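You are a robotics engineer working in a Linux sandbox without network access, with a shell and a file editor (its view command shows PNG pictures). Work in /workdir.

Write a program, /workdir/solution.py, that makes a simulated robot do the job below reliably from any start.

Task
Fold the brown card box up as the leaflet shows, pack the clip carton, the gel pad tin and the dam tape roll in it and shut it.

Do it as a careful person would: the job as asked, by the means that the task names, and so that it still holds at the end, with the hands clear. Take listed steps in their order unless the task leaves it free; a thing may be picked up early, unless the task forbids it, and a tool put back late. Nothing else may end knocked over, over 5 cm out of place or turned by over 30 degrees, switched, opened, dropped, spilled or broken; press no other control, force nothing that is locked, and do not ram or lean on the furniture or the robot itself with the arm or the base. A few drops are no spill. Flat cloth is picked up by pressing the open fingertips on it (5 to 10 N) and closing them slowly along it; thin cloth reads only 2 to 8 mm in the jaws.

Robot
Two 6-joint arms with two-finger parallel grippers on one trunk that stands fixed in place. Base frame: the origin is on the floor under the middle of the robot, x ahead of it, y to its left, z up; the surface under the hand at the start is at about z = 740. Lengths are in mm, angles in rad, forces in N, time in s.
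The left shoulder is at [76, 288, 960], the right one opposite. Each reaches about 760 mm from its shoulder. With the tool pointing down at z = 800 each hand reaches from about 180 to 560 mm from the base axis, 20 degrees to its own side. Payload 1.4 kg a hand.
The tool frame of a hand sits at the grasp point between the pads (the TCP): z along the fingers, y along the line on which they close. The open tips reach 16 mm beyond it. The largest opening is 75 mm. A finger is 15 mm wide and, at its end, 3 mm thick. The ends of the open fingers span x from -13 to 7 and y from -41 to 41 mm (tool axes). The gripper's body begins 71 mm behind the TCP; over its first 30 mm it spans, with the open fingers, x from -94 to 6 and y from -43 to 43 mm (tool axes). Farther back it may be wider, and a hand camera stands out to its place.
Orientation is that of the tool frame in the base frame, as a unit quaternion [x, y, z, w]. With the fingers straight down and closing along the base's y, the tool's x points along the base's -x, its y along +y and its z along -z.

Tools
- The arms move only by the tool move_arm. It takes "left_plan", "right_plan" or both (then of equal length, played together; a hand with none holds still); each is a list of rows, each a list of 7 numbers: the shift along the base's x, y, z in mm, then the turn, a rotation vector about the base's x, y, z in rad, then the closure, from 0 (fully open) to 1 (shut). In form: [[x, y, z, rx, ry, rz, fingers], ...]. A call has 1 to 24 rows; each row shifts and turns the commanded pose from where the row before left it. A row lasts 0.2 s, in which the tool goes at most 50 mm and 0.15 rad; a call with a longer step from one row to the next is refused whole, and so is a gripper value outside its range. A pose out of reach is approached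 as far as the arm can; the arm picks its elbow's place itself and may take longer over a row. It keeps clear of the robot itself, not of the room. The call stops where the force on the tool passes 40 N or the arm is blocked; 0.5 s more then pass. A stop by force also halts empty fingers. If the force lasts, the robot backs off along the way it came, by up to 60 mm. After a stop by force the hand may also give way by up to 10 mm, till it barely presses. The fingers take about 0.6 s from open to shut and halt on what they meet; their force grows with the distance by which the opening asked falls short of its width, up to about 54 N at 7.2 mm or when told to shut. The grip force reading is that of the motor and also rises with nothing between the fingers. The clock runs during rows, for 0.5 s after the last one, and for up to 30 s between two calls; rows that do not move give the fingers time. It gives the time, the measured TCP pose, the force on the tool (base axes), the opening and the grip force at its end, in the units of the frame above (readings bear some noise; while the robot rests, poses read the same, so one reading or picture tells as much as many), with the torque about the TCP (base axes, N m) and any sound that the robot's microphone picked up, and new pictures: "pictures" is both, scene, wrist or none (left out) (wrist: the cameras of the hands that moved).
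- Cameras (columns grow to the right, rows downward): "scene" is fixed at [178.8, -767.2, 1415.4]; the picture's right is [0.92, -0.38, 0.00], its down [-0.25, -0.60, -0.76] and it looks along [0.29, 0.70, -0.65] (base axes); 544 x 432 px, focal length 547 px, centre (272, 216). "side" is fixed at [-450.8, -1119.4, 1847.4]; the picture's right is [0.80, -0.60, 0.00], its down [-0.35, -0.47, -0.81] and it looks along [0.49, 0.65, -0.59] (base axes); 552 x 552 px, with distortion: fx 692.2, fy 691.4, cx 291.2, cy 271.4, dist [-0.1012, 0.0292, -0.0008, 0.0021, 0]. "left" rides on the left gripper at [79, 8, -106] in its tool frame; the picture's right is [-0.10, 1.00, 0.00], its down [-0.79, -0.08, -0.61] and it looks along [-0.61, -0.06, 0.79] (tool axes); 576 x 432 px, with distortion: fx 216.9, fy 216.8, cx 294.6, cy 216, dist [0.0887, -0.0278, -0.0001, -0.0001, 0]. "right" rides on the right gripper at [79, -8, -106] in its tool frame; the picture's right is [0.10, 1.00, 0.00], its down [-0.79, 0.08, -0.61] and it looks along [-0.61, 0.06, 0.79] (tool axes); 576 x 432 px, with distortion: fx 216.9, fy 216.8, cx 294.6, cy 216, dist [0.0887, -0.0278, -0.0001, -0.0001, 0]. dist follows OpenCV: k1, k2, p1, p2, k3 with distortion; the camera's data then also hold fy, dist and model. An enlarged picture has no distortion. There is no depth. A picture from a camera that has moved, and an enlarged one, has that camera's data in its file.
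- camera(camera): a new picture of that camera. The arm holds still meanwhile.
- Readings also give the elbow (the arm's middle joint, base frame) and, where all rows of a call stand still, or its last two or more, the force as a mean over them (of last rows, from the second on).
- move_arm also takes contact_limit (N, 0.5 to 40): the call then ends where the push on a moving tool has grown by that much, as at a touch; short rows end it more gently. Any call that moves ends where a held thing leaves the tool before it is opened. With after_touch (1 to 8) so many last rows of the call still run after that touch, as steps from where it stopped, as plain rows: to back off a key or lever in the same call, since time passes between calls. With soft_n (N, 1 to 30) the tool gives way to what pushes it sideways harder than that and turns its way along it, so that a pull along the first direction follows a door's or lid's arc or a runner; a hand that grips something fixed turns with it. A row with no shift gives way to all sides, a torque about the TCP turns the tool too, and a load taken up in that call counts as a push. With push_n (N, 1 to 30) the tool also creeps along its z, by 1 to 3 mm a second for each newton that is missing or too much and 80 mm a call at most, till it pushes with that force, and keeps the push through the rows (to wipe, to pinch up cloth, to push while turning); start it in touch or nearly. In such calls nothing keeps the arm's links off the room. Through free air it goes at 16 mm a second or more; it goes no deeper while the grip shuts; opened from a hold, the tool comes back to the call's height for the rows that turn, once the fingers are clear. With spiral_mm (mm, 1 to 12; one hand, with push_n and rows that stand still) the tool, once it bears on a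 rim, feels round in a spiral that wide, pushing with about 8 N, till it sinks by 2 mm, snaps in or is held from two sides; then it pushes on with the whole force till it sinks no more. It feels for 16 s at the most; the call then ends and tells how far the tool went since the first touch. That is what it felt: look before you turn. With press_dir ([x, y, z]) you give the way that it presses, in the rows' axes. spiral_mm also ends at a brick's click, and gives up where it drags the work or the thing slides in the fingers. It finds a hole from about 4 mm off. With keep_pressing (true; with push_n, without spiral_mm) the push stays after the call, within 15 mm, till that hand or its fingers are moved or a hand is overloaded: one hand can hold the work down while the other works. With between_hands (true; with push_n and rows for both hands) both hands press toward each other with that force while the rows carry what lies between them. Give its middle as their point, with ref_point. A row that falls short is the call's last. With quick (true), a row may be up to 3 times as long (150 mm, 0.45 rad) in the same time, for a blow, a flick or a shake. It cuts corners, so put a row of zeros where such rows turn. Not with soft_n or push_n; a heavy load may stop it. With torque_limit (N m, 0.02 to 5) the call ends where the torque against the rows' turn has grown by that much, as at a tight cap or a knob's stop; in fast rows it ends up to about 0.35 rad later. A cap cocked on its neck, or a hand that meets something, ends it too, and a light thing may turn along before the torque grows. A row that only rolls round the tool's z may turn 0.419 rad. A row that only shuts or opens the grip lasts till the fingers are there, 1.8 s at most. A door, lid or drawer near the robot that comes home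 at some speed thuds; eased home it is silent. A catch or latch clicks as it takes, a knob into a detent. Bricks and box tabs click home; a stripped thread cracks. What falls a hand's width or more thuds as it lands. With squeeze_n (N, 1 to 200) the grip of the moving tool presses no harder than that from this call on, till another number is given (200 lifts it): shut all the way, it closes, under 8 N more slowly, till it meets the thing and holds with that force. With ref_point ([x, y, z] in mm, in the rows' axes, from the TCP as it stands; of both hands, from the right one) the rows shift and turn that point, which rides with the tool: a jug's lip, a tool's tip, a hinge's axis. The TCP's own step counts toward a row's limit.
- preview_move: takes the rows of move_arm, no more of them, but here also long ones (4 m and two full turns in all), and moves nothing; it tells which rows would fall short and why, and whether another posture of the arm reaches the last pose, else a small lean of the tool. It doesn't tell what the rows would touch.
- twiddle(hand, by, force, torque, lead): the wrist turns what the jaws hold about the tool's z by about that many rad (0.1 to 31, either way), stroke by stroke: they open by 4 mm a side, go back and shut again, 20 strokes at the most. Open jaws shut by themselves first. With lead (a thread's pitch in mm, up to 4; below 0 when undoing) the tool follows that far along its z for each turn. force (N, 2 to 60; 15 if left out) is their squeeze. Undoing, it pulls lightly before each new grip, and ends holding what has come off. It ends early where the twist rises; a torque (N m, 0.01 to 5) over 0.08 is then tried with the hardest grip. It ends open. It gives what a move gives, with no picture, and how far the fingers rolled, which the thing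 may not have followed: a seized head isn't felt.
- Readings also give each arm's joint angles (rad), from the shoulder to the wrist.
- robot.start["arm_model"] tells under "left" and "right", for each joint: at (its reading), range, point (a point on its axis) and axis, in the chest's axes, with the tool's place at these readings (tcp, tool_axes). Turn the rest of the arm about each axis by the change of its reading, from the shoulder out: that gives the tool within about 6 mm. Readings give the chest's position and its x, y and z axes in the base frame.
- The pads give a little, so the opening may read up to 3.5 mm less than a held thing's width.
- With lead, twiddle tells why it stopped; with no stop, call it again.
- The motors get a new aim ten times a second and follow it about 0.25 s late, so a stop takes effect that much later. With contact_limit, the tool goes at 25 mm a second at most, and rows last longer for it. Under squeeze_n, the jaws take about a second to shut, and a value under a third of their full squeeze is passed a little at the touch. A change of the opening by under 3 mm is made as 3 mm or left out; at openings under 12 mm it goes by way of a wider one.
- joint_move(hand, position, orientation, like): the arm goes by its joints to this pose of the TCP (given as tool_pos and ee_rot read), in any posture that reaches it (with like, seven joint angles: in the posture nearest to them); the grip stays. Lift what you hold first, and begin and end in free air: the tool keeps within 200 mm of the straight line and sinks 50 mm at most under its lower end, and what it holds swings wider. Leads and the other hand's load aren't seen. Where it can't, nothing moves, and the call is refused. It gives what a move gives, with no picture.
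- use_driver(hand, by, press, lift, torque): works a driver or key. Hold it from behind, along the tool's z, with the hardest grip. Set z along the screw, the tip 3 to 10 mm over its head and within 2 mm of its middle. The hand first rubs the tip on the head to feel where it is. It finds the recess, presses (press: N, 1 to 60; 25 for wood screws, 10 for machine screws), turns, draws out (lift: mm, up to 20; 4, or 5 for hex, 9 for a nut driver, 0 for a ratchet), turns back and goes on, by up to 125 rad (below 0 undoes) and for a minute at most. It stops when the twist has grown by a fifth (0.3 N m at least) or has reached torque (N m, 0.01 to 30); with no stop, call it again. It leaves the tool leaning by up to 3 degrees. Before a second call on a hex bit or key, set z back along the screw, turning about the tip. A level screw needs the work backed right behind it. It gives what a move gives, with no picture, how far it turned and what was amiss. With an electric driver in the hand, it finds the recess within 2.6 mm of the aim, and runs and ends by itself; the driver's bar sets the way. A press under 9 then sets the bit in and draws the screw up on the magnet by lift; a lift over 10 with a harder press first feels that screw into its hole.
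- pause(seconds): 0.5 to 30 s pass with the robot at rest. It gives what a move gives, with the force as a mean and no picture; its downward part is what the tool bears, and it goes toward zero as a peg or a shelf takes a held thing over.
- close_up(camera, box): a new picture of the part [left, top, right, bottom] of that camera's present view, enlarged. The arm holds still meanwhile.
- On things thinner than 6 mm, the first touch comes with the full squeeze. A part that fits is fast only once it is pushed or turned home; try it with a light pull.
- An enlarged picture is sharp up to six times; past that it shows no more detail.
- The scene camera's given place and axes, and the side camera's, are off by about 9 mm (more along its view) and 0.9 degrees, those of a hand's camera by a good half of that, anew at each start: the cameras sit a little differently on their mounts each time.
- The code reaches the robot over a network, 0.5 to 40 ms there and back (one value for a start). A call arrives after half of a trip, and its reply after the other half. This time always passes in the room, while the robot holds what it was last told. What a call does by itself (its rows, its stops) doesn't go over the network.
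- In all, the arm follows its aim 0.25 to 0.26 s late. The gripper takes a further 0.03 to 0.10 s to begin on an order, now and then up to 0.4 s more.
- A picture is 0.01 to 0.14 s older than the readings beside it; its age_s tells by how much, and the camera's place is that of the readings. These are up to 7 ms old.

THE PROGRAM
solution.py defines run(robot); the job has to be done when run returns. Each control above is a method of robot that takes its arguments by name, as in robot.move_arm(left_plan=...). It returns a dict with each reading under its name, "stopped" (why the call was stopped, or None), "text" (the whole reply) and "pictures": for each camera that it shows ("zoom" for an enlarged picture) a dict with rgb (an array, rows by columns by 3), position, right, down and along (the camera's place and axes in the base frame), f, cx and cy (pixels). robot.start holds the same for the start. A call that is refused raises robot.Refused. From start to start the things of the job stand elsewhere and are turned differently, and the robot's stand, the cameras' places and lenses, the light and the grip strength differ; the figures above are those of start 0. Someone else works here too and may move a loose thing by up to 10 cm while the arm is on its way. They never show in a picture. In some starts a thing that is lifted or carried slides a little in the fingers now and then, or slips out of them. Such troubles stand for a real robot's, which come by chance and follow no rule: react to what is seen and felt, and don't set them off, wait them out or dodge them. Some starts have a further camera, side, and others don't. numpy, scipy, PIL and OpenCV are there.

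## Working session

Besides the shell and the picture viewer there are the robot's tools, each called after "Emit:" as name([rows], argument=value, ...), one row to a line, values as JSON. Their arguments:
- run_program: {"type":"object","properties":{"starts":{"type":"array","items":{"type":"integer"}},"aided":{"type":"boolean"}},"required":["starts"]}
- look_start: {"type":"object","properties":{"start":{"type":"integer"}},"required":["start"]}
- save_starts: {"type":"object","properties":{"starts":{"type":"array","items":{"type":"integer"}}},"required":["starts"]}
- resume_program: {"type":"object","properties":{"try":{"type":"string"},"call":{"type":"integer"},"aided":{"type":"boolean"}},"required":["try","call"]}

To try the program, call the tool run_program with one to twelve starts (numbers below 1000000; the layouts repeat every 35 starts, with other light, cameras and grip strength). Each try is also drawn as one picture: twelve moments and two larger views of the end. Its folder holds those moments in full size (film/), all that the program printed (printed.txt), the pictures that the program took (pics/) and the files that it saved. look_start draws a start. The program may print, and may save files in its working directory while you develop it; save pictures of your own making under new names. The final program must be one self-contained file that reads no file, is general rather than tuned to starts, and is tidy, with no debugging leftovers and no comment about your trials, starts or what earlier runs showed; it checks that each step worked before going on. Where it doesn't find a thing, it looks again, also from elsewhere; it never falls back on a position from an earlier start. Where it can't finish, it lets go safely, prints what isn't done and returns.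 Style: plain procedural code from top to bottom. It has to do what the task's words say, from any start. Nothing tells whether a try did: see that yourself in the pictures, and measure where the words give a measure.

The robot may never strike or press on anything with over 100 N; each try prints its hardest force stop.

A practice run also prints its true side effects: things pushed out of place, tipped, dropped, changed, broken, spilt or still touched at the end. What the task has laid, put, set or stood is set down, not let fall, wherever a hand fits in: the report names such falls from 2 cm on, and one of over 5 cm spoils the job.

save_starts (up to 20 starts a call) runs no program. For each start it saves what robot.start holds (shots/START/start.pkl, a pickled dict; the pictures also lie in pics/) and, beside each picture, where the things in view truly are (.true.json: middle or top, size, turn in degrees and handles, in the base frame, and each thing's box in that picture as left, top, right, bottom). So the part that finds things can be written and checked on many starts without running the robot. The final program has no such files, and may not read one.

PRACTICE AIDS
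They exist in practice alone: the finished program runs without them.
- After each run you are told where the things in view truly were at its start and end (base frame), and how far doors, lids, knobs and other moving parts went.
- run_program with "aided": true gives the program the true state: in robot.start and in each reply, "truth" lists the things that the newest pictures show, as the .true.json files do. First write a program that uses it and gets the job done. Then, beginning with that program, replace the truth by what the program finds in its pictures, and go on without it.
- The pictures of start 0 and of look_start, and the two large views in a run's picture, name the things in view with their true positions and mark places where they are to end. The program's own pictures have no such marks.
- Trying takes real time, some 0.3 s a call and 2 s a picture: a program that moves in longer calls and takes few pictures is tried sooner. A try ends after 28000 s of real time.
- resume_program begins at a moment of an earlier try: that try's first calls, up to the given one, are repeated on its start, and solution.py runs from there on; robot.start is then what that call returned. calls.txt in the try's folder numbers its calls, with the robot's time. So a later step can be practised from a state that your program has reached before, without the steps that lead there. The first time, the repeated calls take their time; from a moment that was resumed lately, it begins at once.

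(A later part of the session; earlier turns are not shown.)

```bash
cd /workdir && cat q1.py q3.py
```

```text
import cv2
import numpy as np
from scipy.ndimage import map_coordinates
from scipy.optimize import least_squares
from scipy.spatial.transform import Rotation

HANDS = ('left', 'right')
SIDE = {'left': 1, 'right': -1}
OTHER = {'left': 'right', 'right': 'left'}
TABLE = 740.0
UP = np.array([0, 0, 1.0])
DOWN = np.diag([-1.0, 1, -1])
TIP = np.array([0, 0, 16.0])
S = {}  # what the program knows: readings, aims, calibration, the box and the things


class Trouble(Exception):
    """A step can't be done or didn't work."""


# ---------------------------------------------------------------- geometry

def vec(*v):
    return np.array(v, float)


def unit(v):
    return np.asarray(v, float) / np.linalg.norm(v)


def rot(v):
    return cv2.Rodrigues(np.asarray(v, float))[0]


def about(axis, degrees):
    return rot(np.radians(degrees) * np.asarray(axis, float))


def rotvec(R):
    return Rotation.from_matrix(R).as_rotvec()


def wrap(degrees):
    return (degrees + 180) % 360 - 180


def heading(v):
    return np.degrees(np.arctan2(v[1], v[0]))


def frame(z, y):
    """Tool axes with the fingers along z, closing along y as nearly as can be."""
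    z = unit(z)
    x = unit(np.cross(y, z))
    return np.column_stack([x, np.cross(z, x), z])


# ---------------------------------------------------------------- the arms' kinematics

FLANGE = np.array([[0, 0, 1.0], [0, 1, 0], [-1, 0, 0]])
LOW = vec(-2.6, -1.536, 0.035, -1.536, -1.536, -2.059)
HIGH = vec(2.6, 2.059, 3.054, 1.536, 1.536, 2.059)
WEIGHTS = vec(0, 14.4, 9.6, 4.5, 3.5, 7.4)  # N, of the link after each joint
FLEX = vec(0.6, 0.6, 1.1, 8, 14, 8) / 1000  # rad per N m that a joint gives way unseen by its reading


def forward(hand, q):
    """The TCP's place and axes for joint angles q, with a point and the axis of each joint."""
    R = rot([0, 0, q[0]])
    p = vec(60, 300 * SIDE[hand], 960)
    points, axes = [p], [UP]
    p = p + 20 * R[:, 0]
    for angle, link in ((q[1], [0, 0, 264]), (q[2] - np.pi / 2, [245, 0, 60]), (q[3], [74, 0, 0])):
        points.append(p)
        axes.append(R[:, 1])
        R = R @ rot([0, angle, 0])
        p = p + R @ link
    R = R @ rot([0, 0, q[4]])
    points += [p, p]
    axes += [R[:, 2], R[:, 0]]
    R = R @ rot([q[5], 0, 0]) @ FLANGE
    return p + 166.3 * R[:, 2] + 44 * R[:, 0], R, np.array(points), np.array(axes)


def inverse(hand, p, R):
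    """Joint angles for a pose of the TCP, or None beyond the arm's length."""
    wrist = p - 166.3 * R[:, 2] - 44 * R[:, 0] - [60, 300 * SIDE[hand], 960]
    swing = np.arctan2(wrist[1], wrist[0])
    M = rot([0, 0, -swing]) @ R @ FLANGE.T
    pitch = np.arctan2(-M[2, 0], M[0, 0])
    out = np.hypot(wrist[0], wrist[1]) - 20 - 74 * np.cos(pitch)
    up = wrist[2] + 74 * np.sin(pitch)
    span, upper, fore = np.hypot(out, up), 264, 252.24
    if not 30 < span < upper + fore - 0.5:
        return None
    a = np.arctan2(up, out) + np.arccos((upper ** 2 + span ** 2 - fore ** 2) / (2 * upper * span))
    b = np.arctan2(up - upper * np.sin(a), out - upper * np.cos(a)) - np.arctan2(60, 245)
    return vec(swing, np.pi / 2 - a, a - b, pitch + b, np.arcsin(np.clip(M[1, 0], -1, 1)), np.arctan2(-M[1, 2], M[1, 1]))


def torques(hand, q, force, at):
    """The joints' torques (N m) from the arm's weight, and those that press with a force at the tool's point `at`."""
    p, R, points, axes = forward(hand, q)
    middles = np.vstack([points[0], (points[1:4] + points[2:5]) / 2, points[4] + 20 * R[:, 2], p + R @ [-30, 0, -100]])
    moments = np.cumsum((WEIGHTS[:, None] * middles)[::-1], 0)[::-1] - np.cumsum(WEIGHTS[::-1])[::-1, None] * points
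    return (axes[:, 1] * moments[:, 0] - axes[:, 0] * moments[:, 1]) / 1000, np.cross(axes, p + R @ at - points) @ force / 1000


def mount(hand, cal):
    """The turn and the shift by which the arm's foot is off its given place."""
    foot, tilt = vec(60, 300 * SIDE[hand], 960), rot([cal[9], cal[10] - 0.013, 0])
    return tilt, foot + cal[6:9] - tilt @ foot


def joints_for(hand, p, R):
    """The joint readings at which the TCP truly has this pose."""
    tilt, shift = mount(hand, S['cal'][hand])
    q = inverse(hand, tilt.T @ (p - shift), tilt.T @ R)
    return None if q is None else q - S['cal'][hand][:6] - FLEX * torques(hand, q, np.zeros(3), TIP)[0]


def margin(hand, p, R):
    """How far (rad) a pose of the TCP keeps from the joints' ends and from the stretched arm."""
    q = joints_for(hand, p, R)
    return -1.0 if q is None else min((q - LOW).min(), (HIGH - q).min(), q[2] - 0.5)


def read_pose(hand, reply=None):
    reply = reply or S['reply']
    return np.array(reply[hand + '_tool_pos'], float), Rotation.from_quat(reply[hand + '_ee_rot']).as_matrix()


def read_joints(hand, reply=None):
    a, s = (reply or S['reply'])[hand + '_joint angles'], SIDE[hand]
    q = inverse(hand, *read_pose(hand, reply))
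    return vec(-s * a[0], a[1], a[3], a[4], s * (a[5] - np.pi / 2), -s * a[6]) if q is None else q


def true_pose(hand, q=None, cal=None, force=np.zeros(3), at=TIP):
    """Where the TCP truly is at the joint readings q."""
    cal = S['cal'][hand] if cal is None else cal
    q = (read_joints(hand) if q is None else q) + cal[:6]
    weight, press = torques(hand, q, force, at)
    (p, R), (tilt, shift) = forward(hand, q + FLEX * (weight - press / 2))[:2], mount(hand, cal)
    return tilt @ p + shift, tilt @ R


def place_of(hand, at=TIP):
    p, R = true_pose(hand, force=S['arm'][hand]['force'], at=S['arm'][hand]['at'])
    return p + R @ at


# ---------------------------------------------------------------- motion

STIFF = vec(80, 80, 80, 10, 10, 10)  # N m per rad
LAG = np.array([[-5, -17, -19, -15, -13, -10], [6, 19, 13, 13, 14, 12]]) / 1000  # rad by which each joint trails, either way


def call(tool, **arguments):
    """Use one of the robot's tools, counting the clicks that are heard."""
    reply = getattr(S['robot'], tool)(**arguments)
    S['clicks'] += reply['text'].count('click')
    return reply


def act(tool, **arguments):
    """Use a tool that gives the arms' readings, and keep them."""
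    S['reply'] = call(tool, **arguments)
    return S['reply']


def way(p=None, R=None, grip=None, force=None, at=None, seconds=0):
    """A way point: the tool's point `at` goes to p and presses with `force`; what is left out stays."""
    return dict(p=p, R=R, grip=grip, force=force, at=at, seconds=seconds)


def adopt(hand):
    """Take the arm's present pose as its aim."""
    arm = S['arm'][hand]
    arm['sent'] = read_pose(hand)
    arm['p'], arm['R'] = true_pose(hand)
    arm['force'], arm['sense'] = np.zeros(3), np.zeros(6)


def resync(hand):
    """Make sure of what the arm is commanded to, after a call that fell short. The hand must be in free air."""
    p, R = read_pose(hand)
    try:
        act('joint_move', hand=hand, position=p.tolist(), orientation=Rotation.from_matrix(R).as_quat().tolist())
    except S['robot'].Refused as refusal:
        print(f'The {hand} arm stays as it is: {refusal}')
    adopt(hand)
    S['arm'][hand].update(sent=(p, R), lag=LAG)


def sample(ways, speed, turn):
    """Cut way points into states 0.2 s apart, as many for each hand."""
    now = {h: {k: S['arm'][h][k] for k in ('p', 'R', 'grip', 'force', 'at')} for h in ways}
    path = {h: [] for h in ways}
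    for i in range(max(map(len, ways.values()))):
        legs, seconds = {}, 0.2
        for h in ways:
            w = ways[h][i] if i < len(ways[h]) else way()
            a = now[h]
            b = {k: a[k] if w[k] is None else np.asarray(w[k], float) for k in ('R', 'grip', 'force', 'at')}
            first = a['p'] + a['R'] @ b['at']
            last = first if w['p'] is None else np.asarray(w['p'], float)
            b['p'] = last - b['R'] @ b['at']
            twist = rotvec(b['R'] @ a['R'].T)
            seconds = max(seconds, w['seconds'], np.linalg.norm(last - first) / speed, np.linalg.norm(b['p'] - a['p']) / 200,
                          np.linalg.norm(twist) / turn, np.linalg.norm(b['force'] - a['force']) / 30)
            legs[h], now[h] = (a, b, first, last, twist), b
        count = int(np.ceil(seconds * 5 - 1e-6))
        for h, (a, b, first, last, twist) in legs.items():
            for u in np.arange(1, count + 1) / count:
                R = rot(twist * u) @ a['R']
                path[h].append(dict(p=first + (last - first) * u - R @ b['at'], R=R, at=b['at'],
                                    grip=float(a['grip'] + (b['grip'] - a['grip']) * u),
                                    force=a['force'] + (b['force'] - a['force']) * u))
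    return path


def friction(hand, q):
    """By what factor each joint's friction exceeds its usual value: the shoulder's grows with its load."""
    return vec(1, 0.28 + abs(torques(hand, q, np.zeros(3), TIP)[0][1]) / 10, 1, 1, 1, 1)


def aims(hand, path):
    """Poses to command so that the soft arm follows the path: friction and the wanted force are fed forward."""
    arm = S['arm'][hand]
    before, sense, lag, out = joints_for(hand, arm['p'], arm['R']), arm['sense'], arm['lag'], []
    for state in path:
        q = joints_for(hand, state['p'], state['R'])
        if q is None or (q < LOW - 0.12).any() or (q > HIGH + 0.12).any():
            raise Trouble(f'the {hand} hand does not reach {np.round(state["p"])}')
        step, before = q - (q if before is None else before), q
        sense, lag = np.clip(sense + step / 0.002, -1, 1), LAG + (lag - LAG) * np.exp(-np.abs(step) / 0.25)
        press = torques(hand, q, state['force'], state['at'])[1]
        aim = np.clip(q + (lag[0] + (lag[1] - lag[0]) * (sense + 1) / 2) * friction(hand, q) + press * (FLEX / 2 + 1 / STIFF), LOW, HIGH)
        out.append(dict(state, sense=sense, lag=lag, sent=forward(hand, aim)[:2]))
    return out


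def move(ways, speed=200, turn=0.65, hold=2, slipping=0, **options):
    """Run way points, given by hand. Where card is meant to slip between the fingers, the move goes on after so many stops for that."""
    ways = {h: w if isinstance(w, list) else [w] for h, w in ways.items()}
    plan = {h: aims(h, path) for h, path in sample(ways, speed, turn).items()}
    sent = {h: S['arm'][h]['sent'] for h in plan}
    rows = []
    for i in range(len(next(iter(plan.values())))):
        step = {h: np.r_[plan[h][i]['sent'][0] - sent[h][0], rotvec(plan[h][i]['sent'][1] @ sent[h][1].T)] for h in plan}
        parts = int(max(max(np.linalg.norm(d[:3]) / 49, np.linalg.norm(d[3:]) / 0.148) for d in step.values())) + 1
        rows += [{h: [*map(float, step[h] / parts), plan[h][i]['grip']] for h in plan}] * parts
        sent = {h: plan[h][i]['sent'] for h in plan}
    rows += [{h: [0.0] * 6 + [plan[h][-1]['grip']] for h in plan}] * hold
    pictures = options.pop('pictures', None)
    for i in range(0, len(rows), 24):
        if pictures and i + 24 >= len(rows):
            options['pictures'] = pictures
        reply = act('move_arm', **{h + '_plan': [r[h] for r in rows[i:i + 24]] for h in plan}, **options)
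        if reply['stopped'] or 'short by' in reply['text']:
            kept = {h: way(arm['p'] + arm['R'] @ arm['at'], arm['R'], force=arm['force']) for h, arm in S['arm'].items()}
            for h in HANDS if reply['stopped'] else plan:
                adopt(h)
            for h in plan:
                S['arm'][h]['grip'] = rows[i][h][6]
            if slipping and 'left the tool' in str(reply['stopped']):
                return move(kept | ways, speed=speed, turn=turn, hold=hold, slipping=slipping - 1, **options)
            raise Trouble(f'a move was cut short ({reply["stopped"] or "out of reach"})')
    for h in plan:
        S['arm'][h].update(plan[h][-1])


def settle(*hands, within=1.0):
    """Bring hands that touch nothing nearer to their aims, learning how far each joint trails here."""
    for _ in range(4):
        off = [h for h in hands if np.linalg.norm(place_of(h) - S['arm'][h]['p'] - S['arm'][h]['R'] @ TIP) > within]
        for h in hands:
            arm, q = S['arm'][h], read_joints(h)
            trail, miss = (inverse(h, *arm['sent']) - q) / friction(h, q), joints_for(h, arm['p'], arm['R']) - q
            arm['lag'] = np.where([arm['sense'] < -0.9, arm['sense'] > 0.9], np.clip(trail, LAG - 0.015, LAG + 0.015), arm['lag'])
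            if h in off:
                arm['sense'] = np.where(np.abs(miss) > vec(1, 1, 1, 2, 2, 8) / 1000, np.sign(miss), arm['sense'])
        if not off:
            break
        move({h: way() for h in off})


def begin(robot):
    S.clear()
    S.update(robot=robot, reply=robot.start, cal={h: np.zeros(17) for h in HANDS}, scene=np.zeros(6), tips={h: [] for h in HANDS},
             box=flat_box(400, 0, 0), things={}, busy=set(), clicks=0, locked=False)
    S['arm'] = {h: dict(grip=0.0, at=TIP, lag=LAG) for h in HANDS}
    S['lens'] = {h: hand_view(h, robot.start['pictures'][h]) for h in HANDS} | dict(scene=robot.start['pictures']['scene'])
    for h in HANDS:
        adopt(h)



# ---------------------------------------------------------------- room for the hands

BALLS = np.array([[0, 0, 5, 12], [-12, 0, -25, 22], [-30, 0, -52, 33], [-44, 0, -125, 64], [85, 0, -115, 22], [-44, 0, -175, 44]], float)


def balls(p, R):
    """The middles of balls that cover a hand with its TCP at p."""
    return p + BALLS[:, :3] @ R.T


def gap_between(a, b):
    return (np.linalg.norm(a[..., :, None, :] - b[..., None, :, :], axis=-1) - BALLS[:, 3:] - BALLS[:, 3]).min((-1, -2))


def ease(hand, p, R):
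    """Above 0 where a pose of the TCP is in reach and clear of the robot's body, 1 where it is well so."""
    return min(margin(hand, p, R) / 0.3, ((balls(p, R)[:, 0] - BALLS[:, 3]).min() - 150) / 40, 1.0)


def clearance(p, R, opening, points):
    """About how far the nearest of some points is from the fingers, the body and the camera of a hand."""
    x, y, z = ((points - p) @ R).T
    y, up = np.abs(y), 16 - z
    finger = np.max([x - 6, (-6 - 0.6 * up - x) * 0.86, -up, up - 87, opening / 2 - y, y - opening / 2 - 3 - 0.22 * up], 0)
    body = np.max([x - 8, -100 - x, y - 46, 78 - up, up - 220], 0)
    camera = np.max([x - 102, -x, y - 22, np.abs(up - 128) - 24], 0)
    return min(finger.min(), body.min(), camera.min())


def tool(bulge=0, out=0, across=0):
    """Tool axes: fingers down, their slanted edges towards the heading `bulge`, the wrist leant along the first and the second axis."""
    return about([0, 1, 0], out) @ about([-1, 0, 0], across) @ about(UP, bulge) @ DOWN


def closure(opening):
    return 1 - opening / 75


def eased(hand, tip, R):
    """The fingertips' place with these axes or, where the arm can't take them, with the fingers tipped away from its shoulder."""
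    axis = unit(np.cross(tip - [60, 300 * SIDE[hand], 0], UP))
    for degrees in range(0, 45, 3):
        turn = about(axis, degrees) @ R
        if margin(hand, tip - turn @ TIP, turn) > 0.04:
            return tip, turn
    return tip, R


def between(hand, first, last, parts):
    """Poses of the fingertips on the straight line between two, turned as the joints can follow."""
    ends = [joints_for(hand, p - R @ TIP, R) for p, R in (first, last)]
    if ends[0] is None or ends[1] is None:
        raise Trouble(f'the {hand} hand does not reach {np.round(last[0])}')
    return [(first[0] + (last[0] - first[0]) * u, true_pose(hand, ends[0] + (ends[1] - ends[0]) * u)[1]) for u in parts]


def travel(ways, **options):
    """Take hands to their first way points over the top of the box, then along the rest."""
    points, legs = outline_points(S['box']), {}
    for h, path in ways.items():
        first, *rest = path if isinstance(path, list) else [path]
        arm = S['arm'][h]
        here, there = arm['p'] + arm['R'] @ TIP, first['p'] + first['R'] @ (TIP - first['at'])
        aside = np.linalg.norm(points[:, None, :2] - np.linspace(here, there, 12)[:, :2], axis=2).min(1)
        top = max((points[:, 2] - np.maximum(aside - 90, 0)).max() + 35, TABLE + 80)
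        here[2], there[2] = max(here[2], top), max(there[2], top)
        start, end = eased(h, here, arm['R']), eased(h, there, first['R'])
        poses = [eased(h, *pose) for pose in between(h, start, end, (0.25, 0.5, 0.75))] + [end]
        legs[h] = [way(*start, force=np.zeros(3), at=TIP), *(way(*pose, first['grip']) for pose in poses), first, *rest]
    move(legs, **options)


def parked(hand):
    return way(np.multiply(POSTS[0], [1, SIDE[hand], 1]), DOWN, 0, np.zeros(3), TIP)


def lift_off(hand):
    move({hand: [way(force=np.zeros(3)), way(place_of(hand) + 90 * UP, at=TIP)]})


def let_go(hand, opening=34, back=60):
    """Open the fingers and draw them back along themselves."""
    arm = S['arm'][hand]
    move({hand: [way(force=np.zeros(3)), way(grip=closure(opening), seconds=0.8), way(arm['p'] - back * arm['R'][:, 2], at=np.zeros(3))]},
         squeeze_n=200)
    S['busy'].discard(hand)


def back_off():
    """After a mishap: both hands let go, draw back, and get their commands in step again."""
    S['busy'].clear()
    for h in HANDS:
        p, R = read_pose(h)
        slack = np.clip(p - S['arm'][h]['sent'][0], -28, 28)
        grip = closure(min(S['reply'][h + '_width'] + 24, 75))
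        away = (UP - R[:, 2]) * np.clip((TABLE + 200 - p[2]) / 8, 0, 9)
        rows = [[*map(float, slack), 0.0, 0.0, 0.0, S['arm'][h]['grip']]] + [[0.0] * 6 + [grip]] * 5 + [[*map(float, away), 0.0, 0.0, 0.0, grip]] * 5
        act('move_arm', **{h + '_plan': rows}, squeeze_n=200)
        S['arm'][h]['grip'] = grip
        resync(h)
```

```bash
cd /workdir && cat q6.py dev.py aid.py dry2.py
```

```text
# ---------------------------------------------------------------- carrying the things

SIZES = {'clip carton': (70, 45, 21), 'gel pad tin': (51, 51, 19), 'dam tape roll': (54, 54, 18)}
PACKED = {'clip carton': (46, 2), 'gel pad tin': (-8, 26), 'dam tape roll': (-45, -20)}  # places on the box's base
SQUEEZE = 14
GRASP = 20  # the TCP's height over a held thing's underside


def is_round(name):
    return SIZES[name][0] == SIZES[name][1]


def thing_points(name, spot):
    """Points round the lower and the upper rim of a thing at a spot (x, y, z of its underside, turn)."""
    length, width, height = SIZES[name]
    ring = np.array([polar(1, degrees)[::2] for degrees in range(0, 360, 15)])
    if not is_round(name):
        ring /= np.abs(ring).max(1, keepdims=True)
    ring = ring * [length / 2, width / 2]
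    return np.vstack([np.c_[ring, np.full(len(ring), z)] for z in (0, height)]) @ about(UP, spot[3]).T + spot[:3]


def obstacles(name):
    """Points on the raised parts of the box and on the other things."""
    points = outline_points(S['box'])
    return np.vstack([points[points[:, 2] > TABLE + 8]] + [thing_points(n, spot) for n, spot in S['things'].items() if n != name])


def holds_at(hand, name, spot, lean, opening, points):
    """The turns of the hand that can hold a thing at a spot, each with a mark for its reach and its room. A spot's turn may be left open."""
    p, options = spot[:3] + GRASP * UP, []
    for turn in np.arange(-180, 180, 15) if is_round(name) or np.isnan(spot[3]) else spot[3] + vec(0, 180):
        R = about(UP, turn) @ tool(0, *lean)
        reach = min(ease(hand, p + lift * UP, R) for lift in (0, 75))
        if reach > 0.2:
            options.append((min(reach, clearance(p, R, opening, points) / 6), turn, R))
    return options


def route(hand, name, first, last):
    """Way points for a held thing between two poses of the TCP, as low over the table as the box and the other things allow."""
    points, options = obstacles(name), []
    far = points[:, 0].max() + 70
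    for corners in ([], [(far, first[0][1]), (far, last[0][1])]):
        corners = np.array([first[0][:2], *corners, last[0][:2]])
        lengths = np.r_[0, np.cumsum(np.linalg.norm(np.diff(corners, axis=0), axis=1) + 1e-6)]
        parts, poses = np.linspace(0, 1, int(lengths[-1] / 30) + 6), []
        for part, (_, turned) in zip(parts, between(hand, *[(p + R @ TIP, R) for p, R in (first, last)], parts)):
            R = about(UP, heading(turned[:, 1]) - heading(first[1][:, 1])) @ first[1]
            p = vec(*(np.interp(part * lengths[-1], lengths, corners[:, i]) for i in (0, 1)), TABLE + GRASP + 18)
            under = points[np.linalg.norm(points[:, :2] - p[:2], axis=1) < SIZES[name][0] / 2 + 25, 2]
            p[2] = max(p[2], under.max(initial=0) + GRASP + 14)
            while clearance(p, R, SIZES[name][1], points) < 12:
                p[2] += 8
            poses.append((p, R))
        heights = [p[2] for p, _ in poses]
        poses = [(vec(*p[:2], max(heights[max(i - 1, 0):i + 2])), R) for i, (p, R) in enumerate(poses)]
        if all(ease(hand, *pose) > 0.1 for pose in poses):
            options.append((max(heights) + lengths[-1] / 20, [way(*pose) for pose in poses]))
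    return min(options, key=lambda option: option[0], default=(0, None))[1]


def plan_carry(name, goal):
    """The hand that suits best, and its axes at the start and at the goal. None where there is no way."""
    spot, points, options = S['things'][name], obstacles(name), []
    for lean in [(out, across) for across in (0, -8, 8, -16, 16) for out in (0, 15, -15, 30, -30, -42)]:
        for hand in HANDS:
            firsts = holds_at(hand, name, spot, lean, SIZES[name][1] + 16, points)
            lasts = holds_at(hand, name, goal, lean, SIZES[name][1] + 5, points) if firsts else []
            options += [(min(a[0], b[0]) - abs(lean[0]) / 100 - abs(lean[1]) / 30 - abs(wrap(a[1] - b[1])) / 600, hand, a[2], b[2]) for a in firsts for b in lasts]
        if options and max(option[0] for option in options) > 0.75:
            break
    for score, hand, first, last in sorted(options, key=lambda option: -option[0])[:40:2]:
        if score > -0.6 and route(hand, name, (spot[:3] + GRASP * UP, first), (goal[:3] + GRASP * UP, last)):
            return hand, first, last


def carry(name, goal):
    """Pick a thing up and set it down at a spot."""
    width = SIZES[name][1]
    for _ in range(4):
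        spot, plan = S['things'][name], plan_carry(name, goal)
        if plan is None:
            raise Trouble(f'no hand can carry the {name}')
        hand, first, last = plan
        travel({OTHER[hand]: parked(OTHER[hand]), hand: way(spot[:3] + (GRASP + 75) * UP, first, 0, at=np.zeros(3))}, hold=3)
        match, S['things'][name] = spot_thing(name, in_base(hand_view(hand, call('camera', camera=hand)['pictures'][hand])))
        if match < 0.5:
            S['things'][name] = spot
            raise Trouble(f'the {name} is not where it was')
        twist = 0 if is_round(name) else wrap(2 * (S['things'][name][3] - spot[3])) / 2
        if np.linalg.norm(S['things'][name][:2] - spot[:2]) < 12 and abs(twist) < 8:
            break
    else:
        raise Trouble(f'the {name} does not stay in its place')
    p, end, first = S['things'][name][:3] + GRASP * UP, goal[:3] + GRASP * UP, about(UP, twist) @ first
    path = route(hand, name, (p, first), (end, last))
    if path is None:
        raise Trouble(f'there is no way for the {name}')
    move({hand: way(p + 30 * UP, first, closure(min(width + 18, 75)))})
    settle(hand, within=1.5)
    move({hand: way(p)}, speed=60)
    move({hand: way(grip=1)}, hold=6, squeeze_n=SQUEEZE)
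    if not width - 8 < S['reply'][hand + '_width'] < width + 3:
        raise Trouble(f'the hand missed the {name}')
    try:
        move({hand: path + [way(end + 28 * UP, last)]}, speed=120)
        settle(hand)
    except Trouble:
        if S['reply'][hand + '_width'] > width - 8:
            travel({hand: way(p, first, at=np.zeros(3))}, speed=100)
        raise
    move({hand: [way(end), way(force=-1.5 * UP)]}, speed=40)
    S['things'][name] = vec(*goal[:3], heading(last[:, 1]) - 90)
    move({hand: [way(force=np.zeros(3)), way(grip=closure(width + 6), seconds=0.8), way(seconds=0.6), way(end + 70 * UP)]}, speed=80, squeeze_n=200)


def in_the_way(spot, place):
    """Whether a thing at this spot would be where the box is worked on, or where it passes on its way to a place."""
    swept = np.vstack([outline_points(on_the_way(place, part))[::3] for part in np.linspace(0, 1, 12)])
    return -385 < spot[1] < 330 or np.linalg.norm(swept[:, :2] - spot[:2], axis=1).min() < 65


def set_aside(name, place):
    """Carry a thing to the nearest free spot beside the working room."""
    here = S['things'][name]
    spots = [vec(x, y, TABLE, np.nan) for x in np.arange(max(S['edge'] + 60, 300), 580, 35) for y in (-410, -450, -490, 350, 400, 450, 490)]
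    spots = [spot for spot in spots if not in_the_way(spot, place)
             and all(np.linalg.norm(spot[:2] - other[:2]) > 100 for n, other in S['things'].items() if n != name)]
    for spot in sorted(spots, key=lambda spot: np.linalg.norm(spot[:2] - here[:2]) + abs(spot[0] - 420))[:8]:
        if plan_carry(name, spot):
            return carry(name, spot)
    raise Trouble(f'there is no free spot for the {name}')


def packed_spot(name):
    box = S['box']
    return vec(*(box['p'] + box['R'] @ [*PACKED[name], 1.5]), heading(box['R'][:, 1]))


def is_packed(name, spare):
    """Whether a thing lies near its place in the box, clear of where the wings and the flap go in, give or take `spare`."""
    x, y, _ = ((thing_points(name, S['things'][name]) - S['box']['p']) @ S['box']['R']).T
    off = np.hypot(*(vec(x.mean(), y.mean()) - PACKED[name]))
    return off < 14 + 4 * spare and np.abs(x).max() < 80 + spare and -57 - spare < y.min() and y.max() < 66 + spare


# ---------------------------------------------------------------- the job

def safely(step, *arguments):
    """Do a step, and draw back if it goes wrong. Tells whether it ran to its end."""
    try:
        step(*arguments)
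    except (Trouble, S['robot'].Refused) as trouble:
        print(f'Drawing back: {trouble}')
        back_off()
        return False
    return True


def attempt(step, *arguments):
    """Try a step, then look at the box."""
    safely(step, *arguments)
    if not safely(observe, step, arguments[0]):
        observe(step, arguments[0])


def clear_table(place):
    find_things(*SIZES)
    for name in SIZES:
        for _ in range(5):
            if not in_the_way(S['things'][name], place):
                break
            safely(set_aside, name, place)
            S['cams'] = look_from(POSTS[0])
            find_things(*SIZES)
        else:
            raise Trouble(f'the {name} is in the way')
    observe(set_aside, None)


def bring_box(place, reach=18, turn=6):
    """Get the box to lie level at a place (x, y, turn)."""
    for _ in range(7):
        if lies_at(place, reach, turn) and angle('base') < 8:
            return
        if angle('back wall') > 20:
            attempt(shift_by_front, place)
        else:
            attempt(shift_by_side if max(angle('left side'), angle('right side')) > 70 else slide_blank, place)
    raise Trouble('the box could not be brought to its working place')


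def fold(step, name, least, place):
    """Repeat a step, with the box at its place, until the panel is seen to stand at the least angle."""
    for _ in range(4):
        if angle(name) >= least:
            return
        if step is fold_wing:
            attempt(hold_front, place)
        else:
            bring_box(place)
        if step is not fold_wing or S['busy']:
            attempt(step, name)
    if angle(name) < least:
        raise Trouble(f'the {name} is not folded')


def place_for(work):
    """Where the box is to lie (x, y, turn) for a part of the work: in easy reach, and far enough from the table's edge."""
    x, y, turn, room = {'sides': (338, 0, -90, 0), 'ears': (358, 0, 0, 0), 'walls': (365, 0, 0, 95), 'left wing': (440, -150, 5, 0),
                        'right wing': (400, -120, 20, 0), 'lid': (375, -30, 0, 60)}[work]
    return vec(max(x, S['edge'] + room) if room else x, y, turn)


def make_room():
    calibrate()
    clear_table(place_for('sides'))
    bring_box(place_for('sides'), 12, 5)
    recheck_calibration()


def fold_sides():
    for name in ('left side', 'right side'):
        fold(pry_up, name, 11, place_for('sides'))
        fold(push_over, name, 76, place_for('sides'))


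def fold_ears():
    for name in ('left back ear', 'right back ear', 'left front ear', 'right front ear'):
        fold(fold_ear, name, 83, place_for('ears'))


def fold_front():
    for _ in range(5):
        bring_box(place_for('walls'))
        attempt(roll_front, 'front wall')
        if angle('front wall') > 80:
            bring_box(place_for('walls'))
            attempt(press_tabs, 'wall top')
        if S['locked']:
            return
    if angle('front wall') < 80:
        raise Trouble('the front wall does not stay up')
    print('The front wall stands, but its tabs were not heard to click.')


def fold_lid():
    fold(raise_back, 'back wall', 25, place_for('walls'))
    fold(fold_wing, 'left lid wing', 82, place_for('left wing'))
    fold(fold_wing, 'right lid wing', 82, place_for('right wing'))
    attempt(shift_by_front, place_for('lid'))
    fold(fold_flap, 'lid flap', 55, place_for('lid'))


def pack():
    """Carry one thing after the other into the box, until all are seen to lie in it."""
    tries = dict.fromkeys(SIZES, 0)
    while True:
        bring_box(place_for('lid'))
        for name in SIZES:
            find_things(name)
            if not is_packed(name, 6 * max(tries[name] - 1, 0)):
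                break
        else:
            return
        if tries[name] == 5:
            raise Trouble(f'the {name} is not packed')
        tries[name] += 1
        attempt(carry, name, packed_spot(name))


def shut():
    fold(shut_lid, 'lid', 86, place_for('lid'))


JOB = [('making room for the box', make_room), ('folding the sides up', fold_sides), ('folding the ears in', fold_ears),
       ('rolling the front wall', fold_front), ('folding the back wall, the wings and the flap', fold_lid), ('packing', pack), ('shutting the lid', shut)]


def run(robot):
    begin(robot)
    for i, (_, part) in enumerate(JOB):
        try:
            part()
        except (Trouble, robot.Refused) as trouble:
            print(f'Giving up, as {trouble}. Not done:', ', '.join(words for words, _ in JOB[i:]))
            back_off()
            break
    else:
        print('The box is folded, packed and shut.')
    safely(travel, {h: parked(h) for h in HANDS})

# ================= development aids
import pickle, os, time, sys
np.set_printoptions(precision=1, suppress=True, linewidth=200)
DEV = dict(calls=0, truth={}, log=[], obs=0, verbose=False)
LOG = open('log.txt', 'a') if 'runs' in os.getcwd() else sys.stdout
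say = print
def print(*a, **k): say(*a, **k, file=LOG, flush=True)
class Spy:
    def __init__(s, robot): s.r = robot; s.start = robot.start; s.Refused = robot.Refused; note(robot.start)
    def __getattr__(s, name):
        def call(**kw):
            r = getattr(s.r, name)(**kw); DEV['calls'] += 1; note(r)
            if r.get('stopped') or 'short by' in r['text']: print('   STOP', DEV['calls'], where(), r['stopped'], [l[:200] for l in r['text'].split('\n') if 'short by' in l])
            for l in r['text'].split('\n'):
                if 'heard' in l or 'click' in l: print('   SOUND', DEV['calls'], where(), l[:120])
            return r
        return call
def where():
    f = sys._getframe(1)
    while f and f.f_code.co_name in ('call', 'act', 'move', 'travel', 'where', 'settle', 'mv', 'look'): f = f.f_back
    return f'{f.f_code.co_name}:{f.f_lineno}'
def note(r):
    for t in r.get('truth', []) or []: DEV['truth'][t['name'].replace('brown card box', '').strip() or 'base'] = dict(t, call=DEV['calls'])
def save(name):
    pickle.dump(({k: v for k, v in S.items() if k != 'robot'}, DEV), open(f'ck_{name}.pkl', 'wb')); print('CHECKPOINT', name, 'call', DEV['calls'], 't', S['reply']['clock'], 'real', round(time.time() - T0))
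def load(robot, path):
    s, d = pickle.load(open(path, 'rb')); S.clear(); S.update(s); DEV.update(d); S['robot'] = Spy(robot)
T0 = time.time()
short = lambda n: ''.join(w[0] for w in n.split()) if n != 'lid' else n
def truth(tag='', cam='scene'):
    if cam: S['robot'].camera(camera=cam)
    T = DEV['truth']; seen = DEV.setdefault('seen', {}); b = T['base']
    print('  T', DEV['calls'], tag, b['centre'], b['yaw'], b['tilt'], ' '.join(f"{short(k)}={t['now']}" for k, t in sorted(T.items()) if 'now' in t and abs(t['now'] - seen.get(k, 0)) > 1))
    seen.update({k: t['now'] for k, t in T.items() if 'now' in t and abs(t['now'] - seen.get(k, 0)) > 1})
def true_box():
    T = DEV['truth']; tilted = T['base']['tilt'] > 4; P, Q = ([], []) if tilted else ([(0, 0)], [T['base']['centre'][:2]])
    for n in ('back wall',) if tilted else ('left side', 'right side', 'front wall', 'back wall'):
        if n in T and (tilted or T[n]['call'] == T['base']['call']): P.append(PANELS[n][1]); Q.append(T[n]['pivot'][:2])
    P = np.array(P, float); Q = np.array(Q, float)
    x = least_squares(lambda v: np.r_[((P @ about(UP, v[2])[:2, :2].T) + v[:2] - Q).ravel(), v[2] - T['base']['yaw']], [*Q[0], T['base']['yaw']]).x
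    b = flat_box(*x)
    for n, i in INDEX.items():
        if n in T and 'now' in T[n]: b['angles'][i] = T[n]['now']
    if tilted: b['angles'][0] = T['base']['tilt']
    return b
def true_thing(n):
    t = DEV['truth'][n]; return vec(*t['centre'][:2], t['centre'][2] - SIZES[n][2] / 2, t.get('yaw', 0))
def record(kind, **data):
    DEV['obs'] += 1
    pickle.dump(dict(data, kind=kind, true=true_box() if has_truth() else None, off=DEV.get('off'), things={n: true_thing(n) for n in SIZES if n in DEV['truth']}, step=DEV.get('step'), truth=DEV['truth'],
                     S={k: v for k, v in S.items() if k in ('box', 'things', 'cal', 'scene', 'edge', 'busy', 'locked')}, joints={h: read_joints(h) for h in HANDS}), open(f"obs_{DEV['obs']:03d}.pkl", 'wb'))
def zoom(P, rad, name='scene'):
    return enlarged(camera_of(S['lens']['scene']), np.asarray(P) + rad * np.vstack([np.eye(3), -np.eye(3)]))
def W(*v): b = S['box']; return b['p'] + b['R'] @ (vec(*v) - [0, 0, 1.5])
def hgap(): return round(float(gap_between(*[balls(*true_pose(h)) for h in HANDS])))
_move = move
def move(ways, **kw):
    if DEV['verbose'] and 'pictures' not in kw and sys._getframe(1).f_code.co_name in DEV['verbose']:
        _move(ways, pictures=DEV.get('pics', 'wrist'), **kw); r = S['reply']; A = S.get('axes', np.eye(3))
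        T = DEV['truth']; i = lambda v: ' '.join(f'{x:.0f}' for x in v)
        print('  ', where().split(':')[1], *[f"{h[0]} {i(local_place(h))} e {i((place_of(h, S['arm'][h]['at']) - S['arm'][h]['p'] - S['arm'][h]['R'] @ S['arm'][h]['at']) @ A)} w{r[h + '_width']:.1f}" for h in ways], 'F', i(S['arm'][list(ways)[0]]['force'] @ A), end=''); brief()
    else: _move(ways, **kw)
    if kw.get('squeeze_n') == SQUEEZE: print('   grasp', [(S['reply'][h + '_width'], S['reply'][h + '_grasp_force']) for h in ways])
_safely = safely
def safely(step, *a):
    if step not in (observe, travel): DEV['step'] = f"{step.__name__} {a[0]}"; save_quiet()
    return _safely(step, *a)
def save_quiet():
    pickle.dump(({k: v for k, v in S.items() if k != 'robot'}, DEV), open(f"ck_{DEV['calls']}.pkl", 'wb')); print('>', DEV['calls'], DEV['step'], 't', round(S['reply']['clock']))
STAGES = ['start', 'sides', 'ears', 'front', 'back', 'pack', 'shut']
def stages(first='start', last='shut'):
    for i in range(STAGES.index(first), STAGES.index(last) + 1):
        JOB[i][1](); save(STAGES[i])
def start(robot):
    begin(Spy(robot))
def autoload(robot, *paths):
    paths = [f'/workdir/runs/{p.split()[0]}/ck_{p.split()[1]}.pkl' for p in paths]
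    gap = lambda r: abs(r['clock'] - robot.start['clock']) + np.abs(np.subtract(r['left_tool_pos'], robot.start['left_tool_pos'])).sum()
    best = min((gap(pickle.load(open(p, 'rb'))[0]['reply']), p) for p in paths); load(robot, best[1]); print('loaded', best)
_run = run
def full(robot):
    try: _run(Spy(robot))
    finally: say([l.strip()[:150] for l in open('log.txt') if l.startswith(('Giving', 'The '))], 'drawn back', sum(l.startswith('Drawing') for l in open('log.txt')))

def brief():
    T = DEV['truth']; seen = DEV.setdefault('seen', {}); b = T['base']; pose = [round(v) for v in (*b['centre'], b['yaw'], b['tilt'])]
    moved = np.abs(np.subtract(pose, DEV.get('pose', 0))).max() > 1
    if moved: DEV['pose'] = pose
    print(' |', *pose * int(moved), ' '.join(f"{short(k)}={t['now']:.0f}" for k, t in sorted(T.items()) if 'now' in t and abs(t['now'] - seen.get(k, 0)) > 1.5))
    seen.update({k: t['now'] for k, t in T.items() if 'now' in t and abs(t['now'] - seen.get(k, 0)) > 1.5})
_hold_down = hold_down
def hold_down(hand, *a): _hold_down(hand, *a); r = S['reply']; print('   hold', hand, r[hand + '_ft_force'], round(local_place(hand)[2], 1))
# ---- compare vision with the truth
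def has_truth(): return 'base' in DEV['truth']
def set_off():
    if has_truth(): DEV['off'] = S['box']['p'] - true_box()['p']; print('off', DEV['off'], round(wrap(heading(S['box']['R'][:, 0]) - heading(true_box()['R'][:, 0])), 2), end=' ')
    print('scene', S['scene'][:3], np.degrees(S['scene'][3:]), 'views', len(S['views']))
_calibrate, _recheck, _fit_box, _find_things, _spot_thing = calibrate, recheck_calibration, fit_box, find_things, spot_thing
def calibrate(): _calibrate(); set_off(); print('edge', S['edge'], 'box', S['spots'])
def recheck_calibration(): _recheck(); set_off()
def fit_box(cams, expected, step, name):
    b, share = _fit_box(cams, expected, step, name); record('box', cams=S['cams'], expected=expected, fitted=b, share=share, stepname=step.__name__, name=name)
    old = DEV.get('angles', np.zeros(15)); DEV['angles'] = b['angles']
    line = f"  seen #{DEV['obs']} {share:.2f} {b['p'][0]:.0f} {b['p'][1]:.0f} {heading(b['R'][:, 0]):.1f} " + ' '.join(f"{short(n)}={b['angles'][i]:.0f}" for n, i in INDEX.items() if abs(b['angles'][i] - old[i]) > 2)
    if has_truth():
        t = true_box(); d = b['p'] - t['p'] - DEV['off']; e = b['angles'] - t['angles']
        line += f" | err {d[0]:.1f} {d[1]:.1f} {wrap(heading(b['R'][:, 0]) - heading(t['R'][:, 0])):.1f} " + ' '.join(f"{short(n)}:{b['angles'][i]:.0f}({t['angles'][i]:.0f})" for n, i in INDEX.items() if abs(e[i]) > 4 and (i not in (2, 3) or b['angles'][1] < 80))
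    print(line); return b, share
def thing_line(n, spot):
    if not has_truth() or n not in DEV['truth']: return f'{n.split()[-1]} {spot}'
    d = spot - true_thing(n) - [*DEV['off'], 0]
    return f"{n.split()[-1]} {spot} err {d[0]:.0f} {d[1]:.0f} {0 if is_round(n) else wrap(2 * d[3]) / 2:.0f}" + (f" TILT {DEV['truth'][n]['tilt']}" if DEV['truth'][n].get('tilt', 0) > 4 else '')
def find_things(*names):
    c = DEV['calls']
    try: _find_things(*names)
    finally: record('things', cams=S['cams'])
    print(f"  found #{DEV['obs']} +{DEV['calls'] - c}", '; '.join(thing_line(n, S['things'][n]) for n in names))
def spot_thing(name, cam):
    m, spot = _spot_thing(name, cam)
    if sys._getframe(1).f_code.co_name == 'carry': record('thing', cams=[cam], name=name); print(f"  hover #{DEV['obs']} {m:.2f}", thing_line(name, spot))
    return m, spot
"""python dry2.py CK 'code': plays code with ideal outcomes"""
import sys,pickle,numpy as np
from scipy.spatial.transform import Rotation as Rot
G={}; exec(''.join(open('/workdir/'+f+'.py').read() for f in 'q1 q2 q3 q4 q7 q5 q8 q6'.split()),G); S=G['S']
np.set_printoptions(precision=0,suppress=True,linewidth=200)
class Fake:
    class Refused(Exception): pass
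    def __getattr__(s,n): return lambda **kw: dict(S['reply'],stopped=None,text='')
S.update(pickle.load(open(sys.argv[1],'rb'))[0]); S['robot']=Fake(); om=G['move']
def mv(ways,**kw):
    w={h:x if isinstance(x,list) else [x] for h,x in ways.items()}
    path=G['sample'](w,kw.get('speed',200),kw.get('turn',.65)); info=[]; fr=sys._getframe(1)
    while fr.f_code.co_name in('travel','lift_off','let_go','hold_down','take_from_end','grip_card'): fr=fr.f_back
    om(ways,**kw); r=S['reply']=dict(S['reply'])
    for h in path:
        m=min(G['margin'](h,s['p'],s['R']) for s in path[h]); e=min((G['balls'](s['p'],s['R'])[:,0]-G['BALLS'][:,3]).min() for s in path[h]); a=S['arm'][h]
        low=min((G['balls'](s['p'],s['R'])[2:,2]-G['BALLS'][2:,3]).min() for s in path[h])-740
        q=G['joints_for'](h,a['p'],a['R']); p,R=G['forward'](h,q)[:2]; r[h+'_tool_pos']=p; r[h+'_ee_rot']=Rot.from_matrix(R).as_quat(); r[h+'_width']=6
        tips=[(a['p']+a['R']@[0,k*37.5*(1-a['grip']),16]-S.get('origin',0))@S.get('axes',np.eye(3)) for k in (1,-1)]
        info.append(f"{h[0]} m={m:.2f} x={e:.0f} low={low:.0f} tips {tips[0]} {tips[1]} lean {np.degrees(np.arccos(-a['R'][2,2])):.0f} cmd-off {np.linalg.norm(a['sent'][0]-p):.0f}")
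    n=len(next(iter(path.values()))); pose=lambda h,i:(path[h][i] if h in path else S['arm'][h])
    g=min(G['gap_between'](*[G['balls'](pose(h,i)['p'],pose(h,i)['R']) for h in G['HANDS']]) for i in range(n))
    print(fr.f_lineno,' | '.join(info),f'gap={g:.0f}')
G['move']=mv; G['settle']=lambda *a,**k:None
exec(sys.argv[2],G)
```

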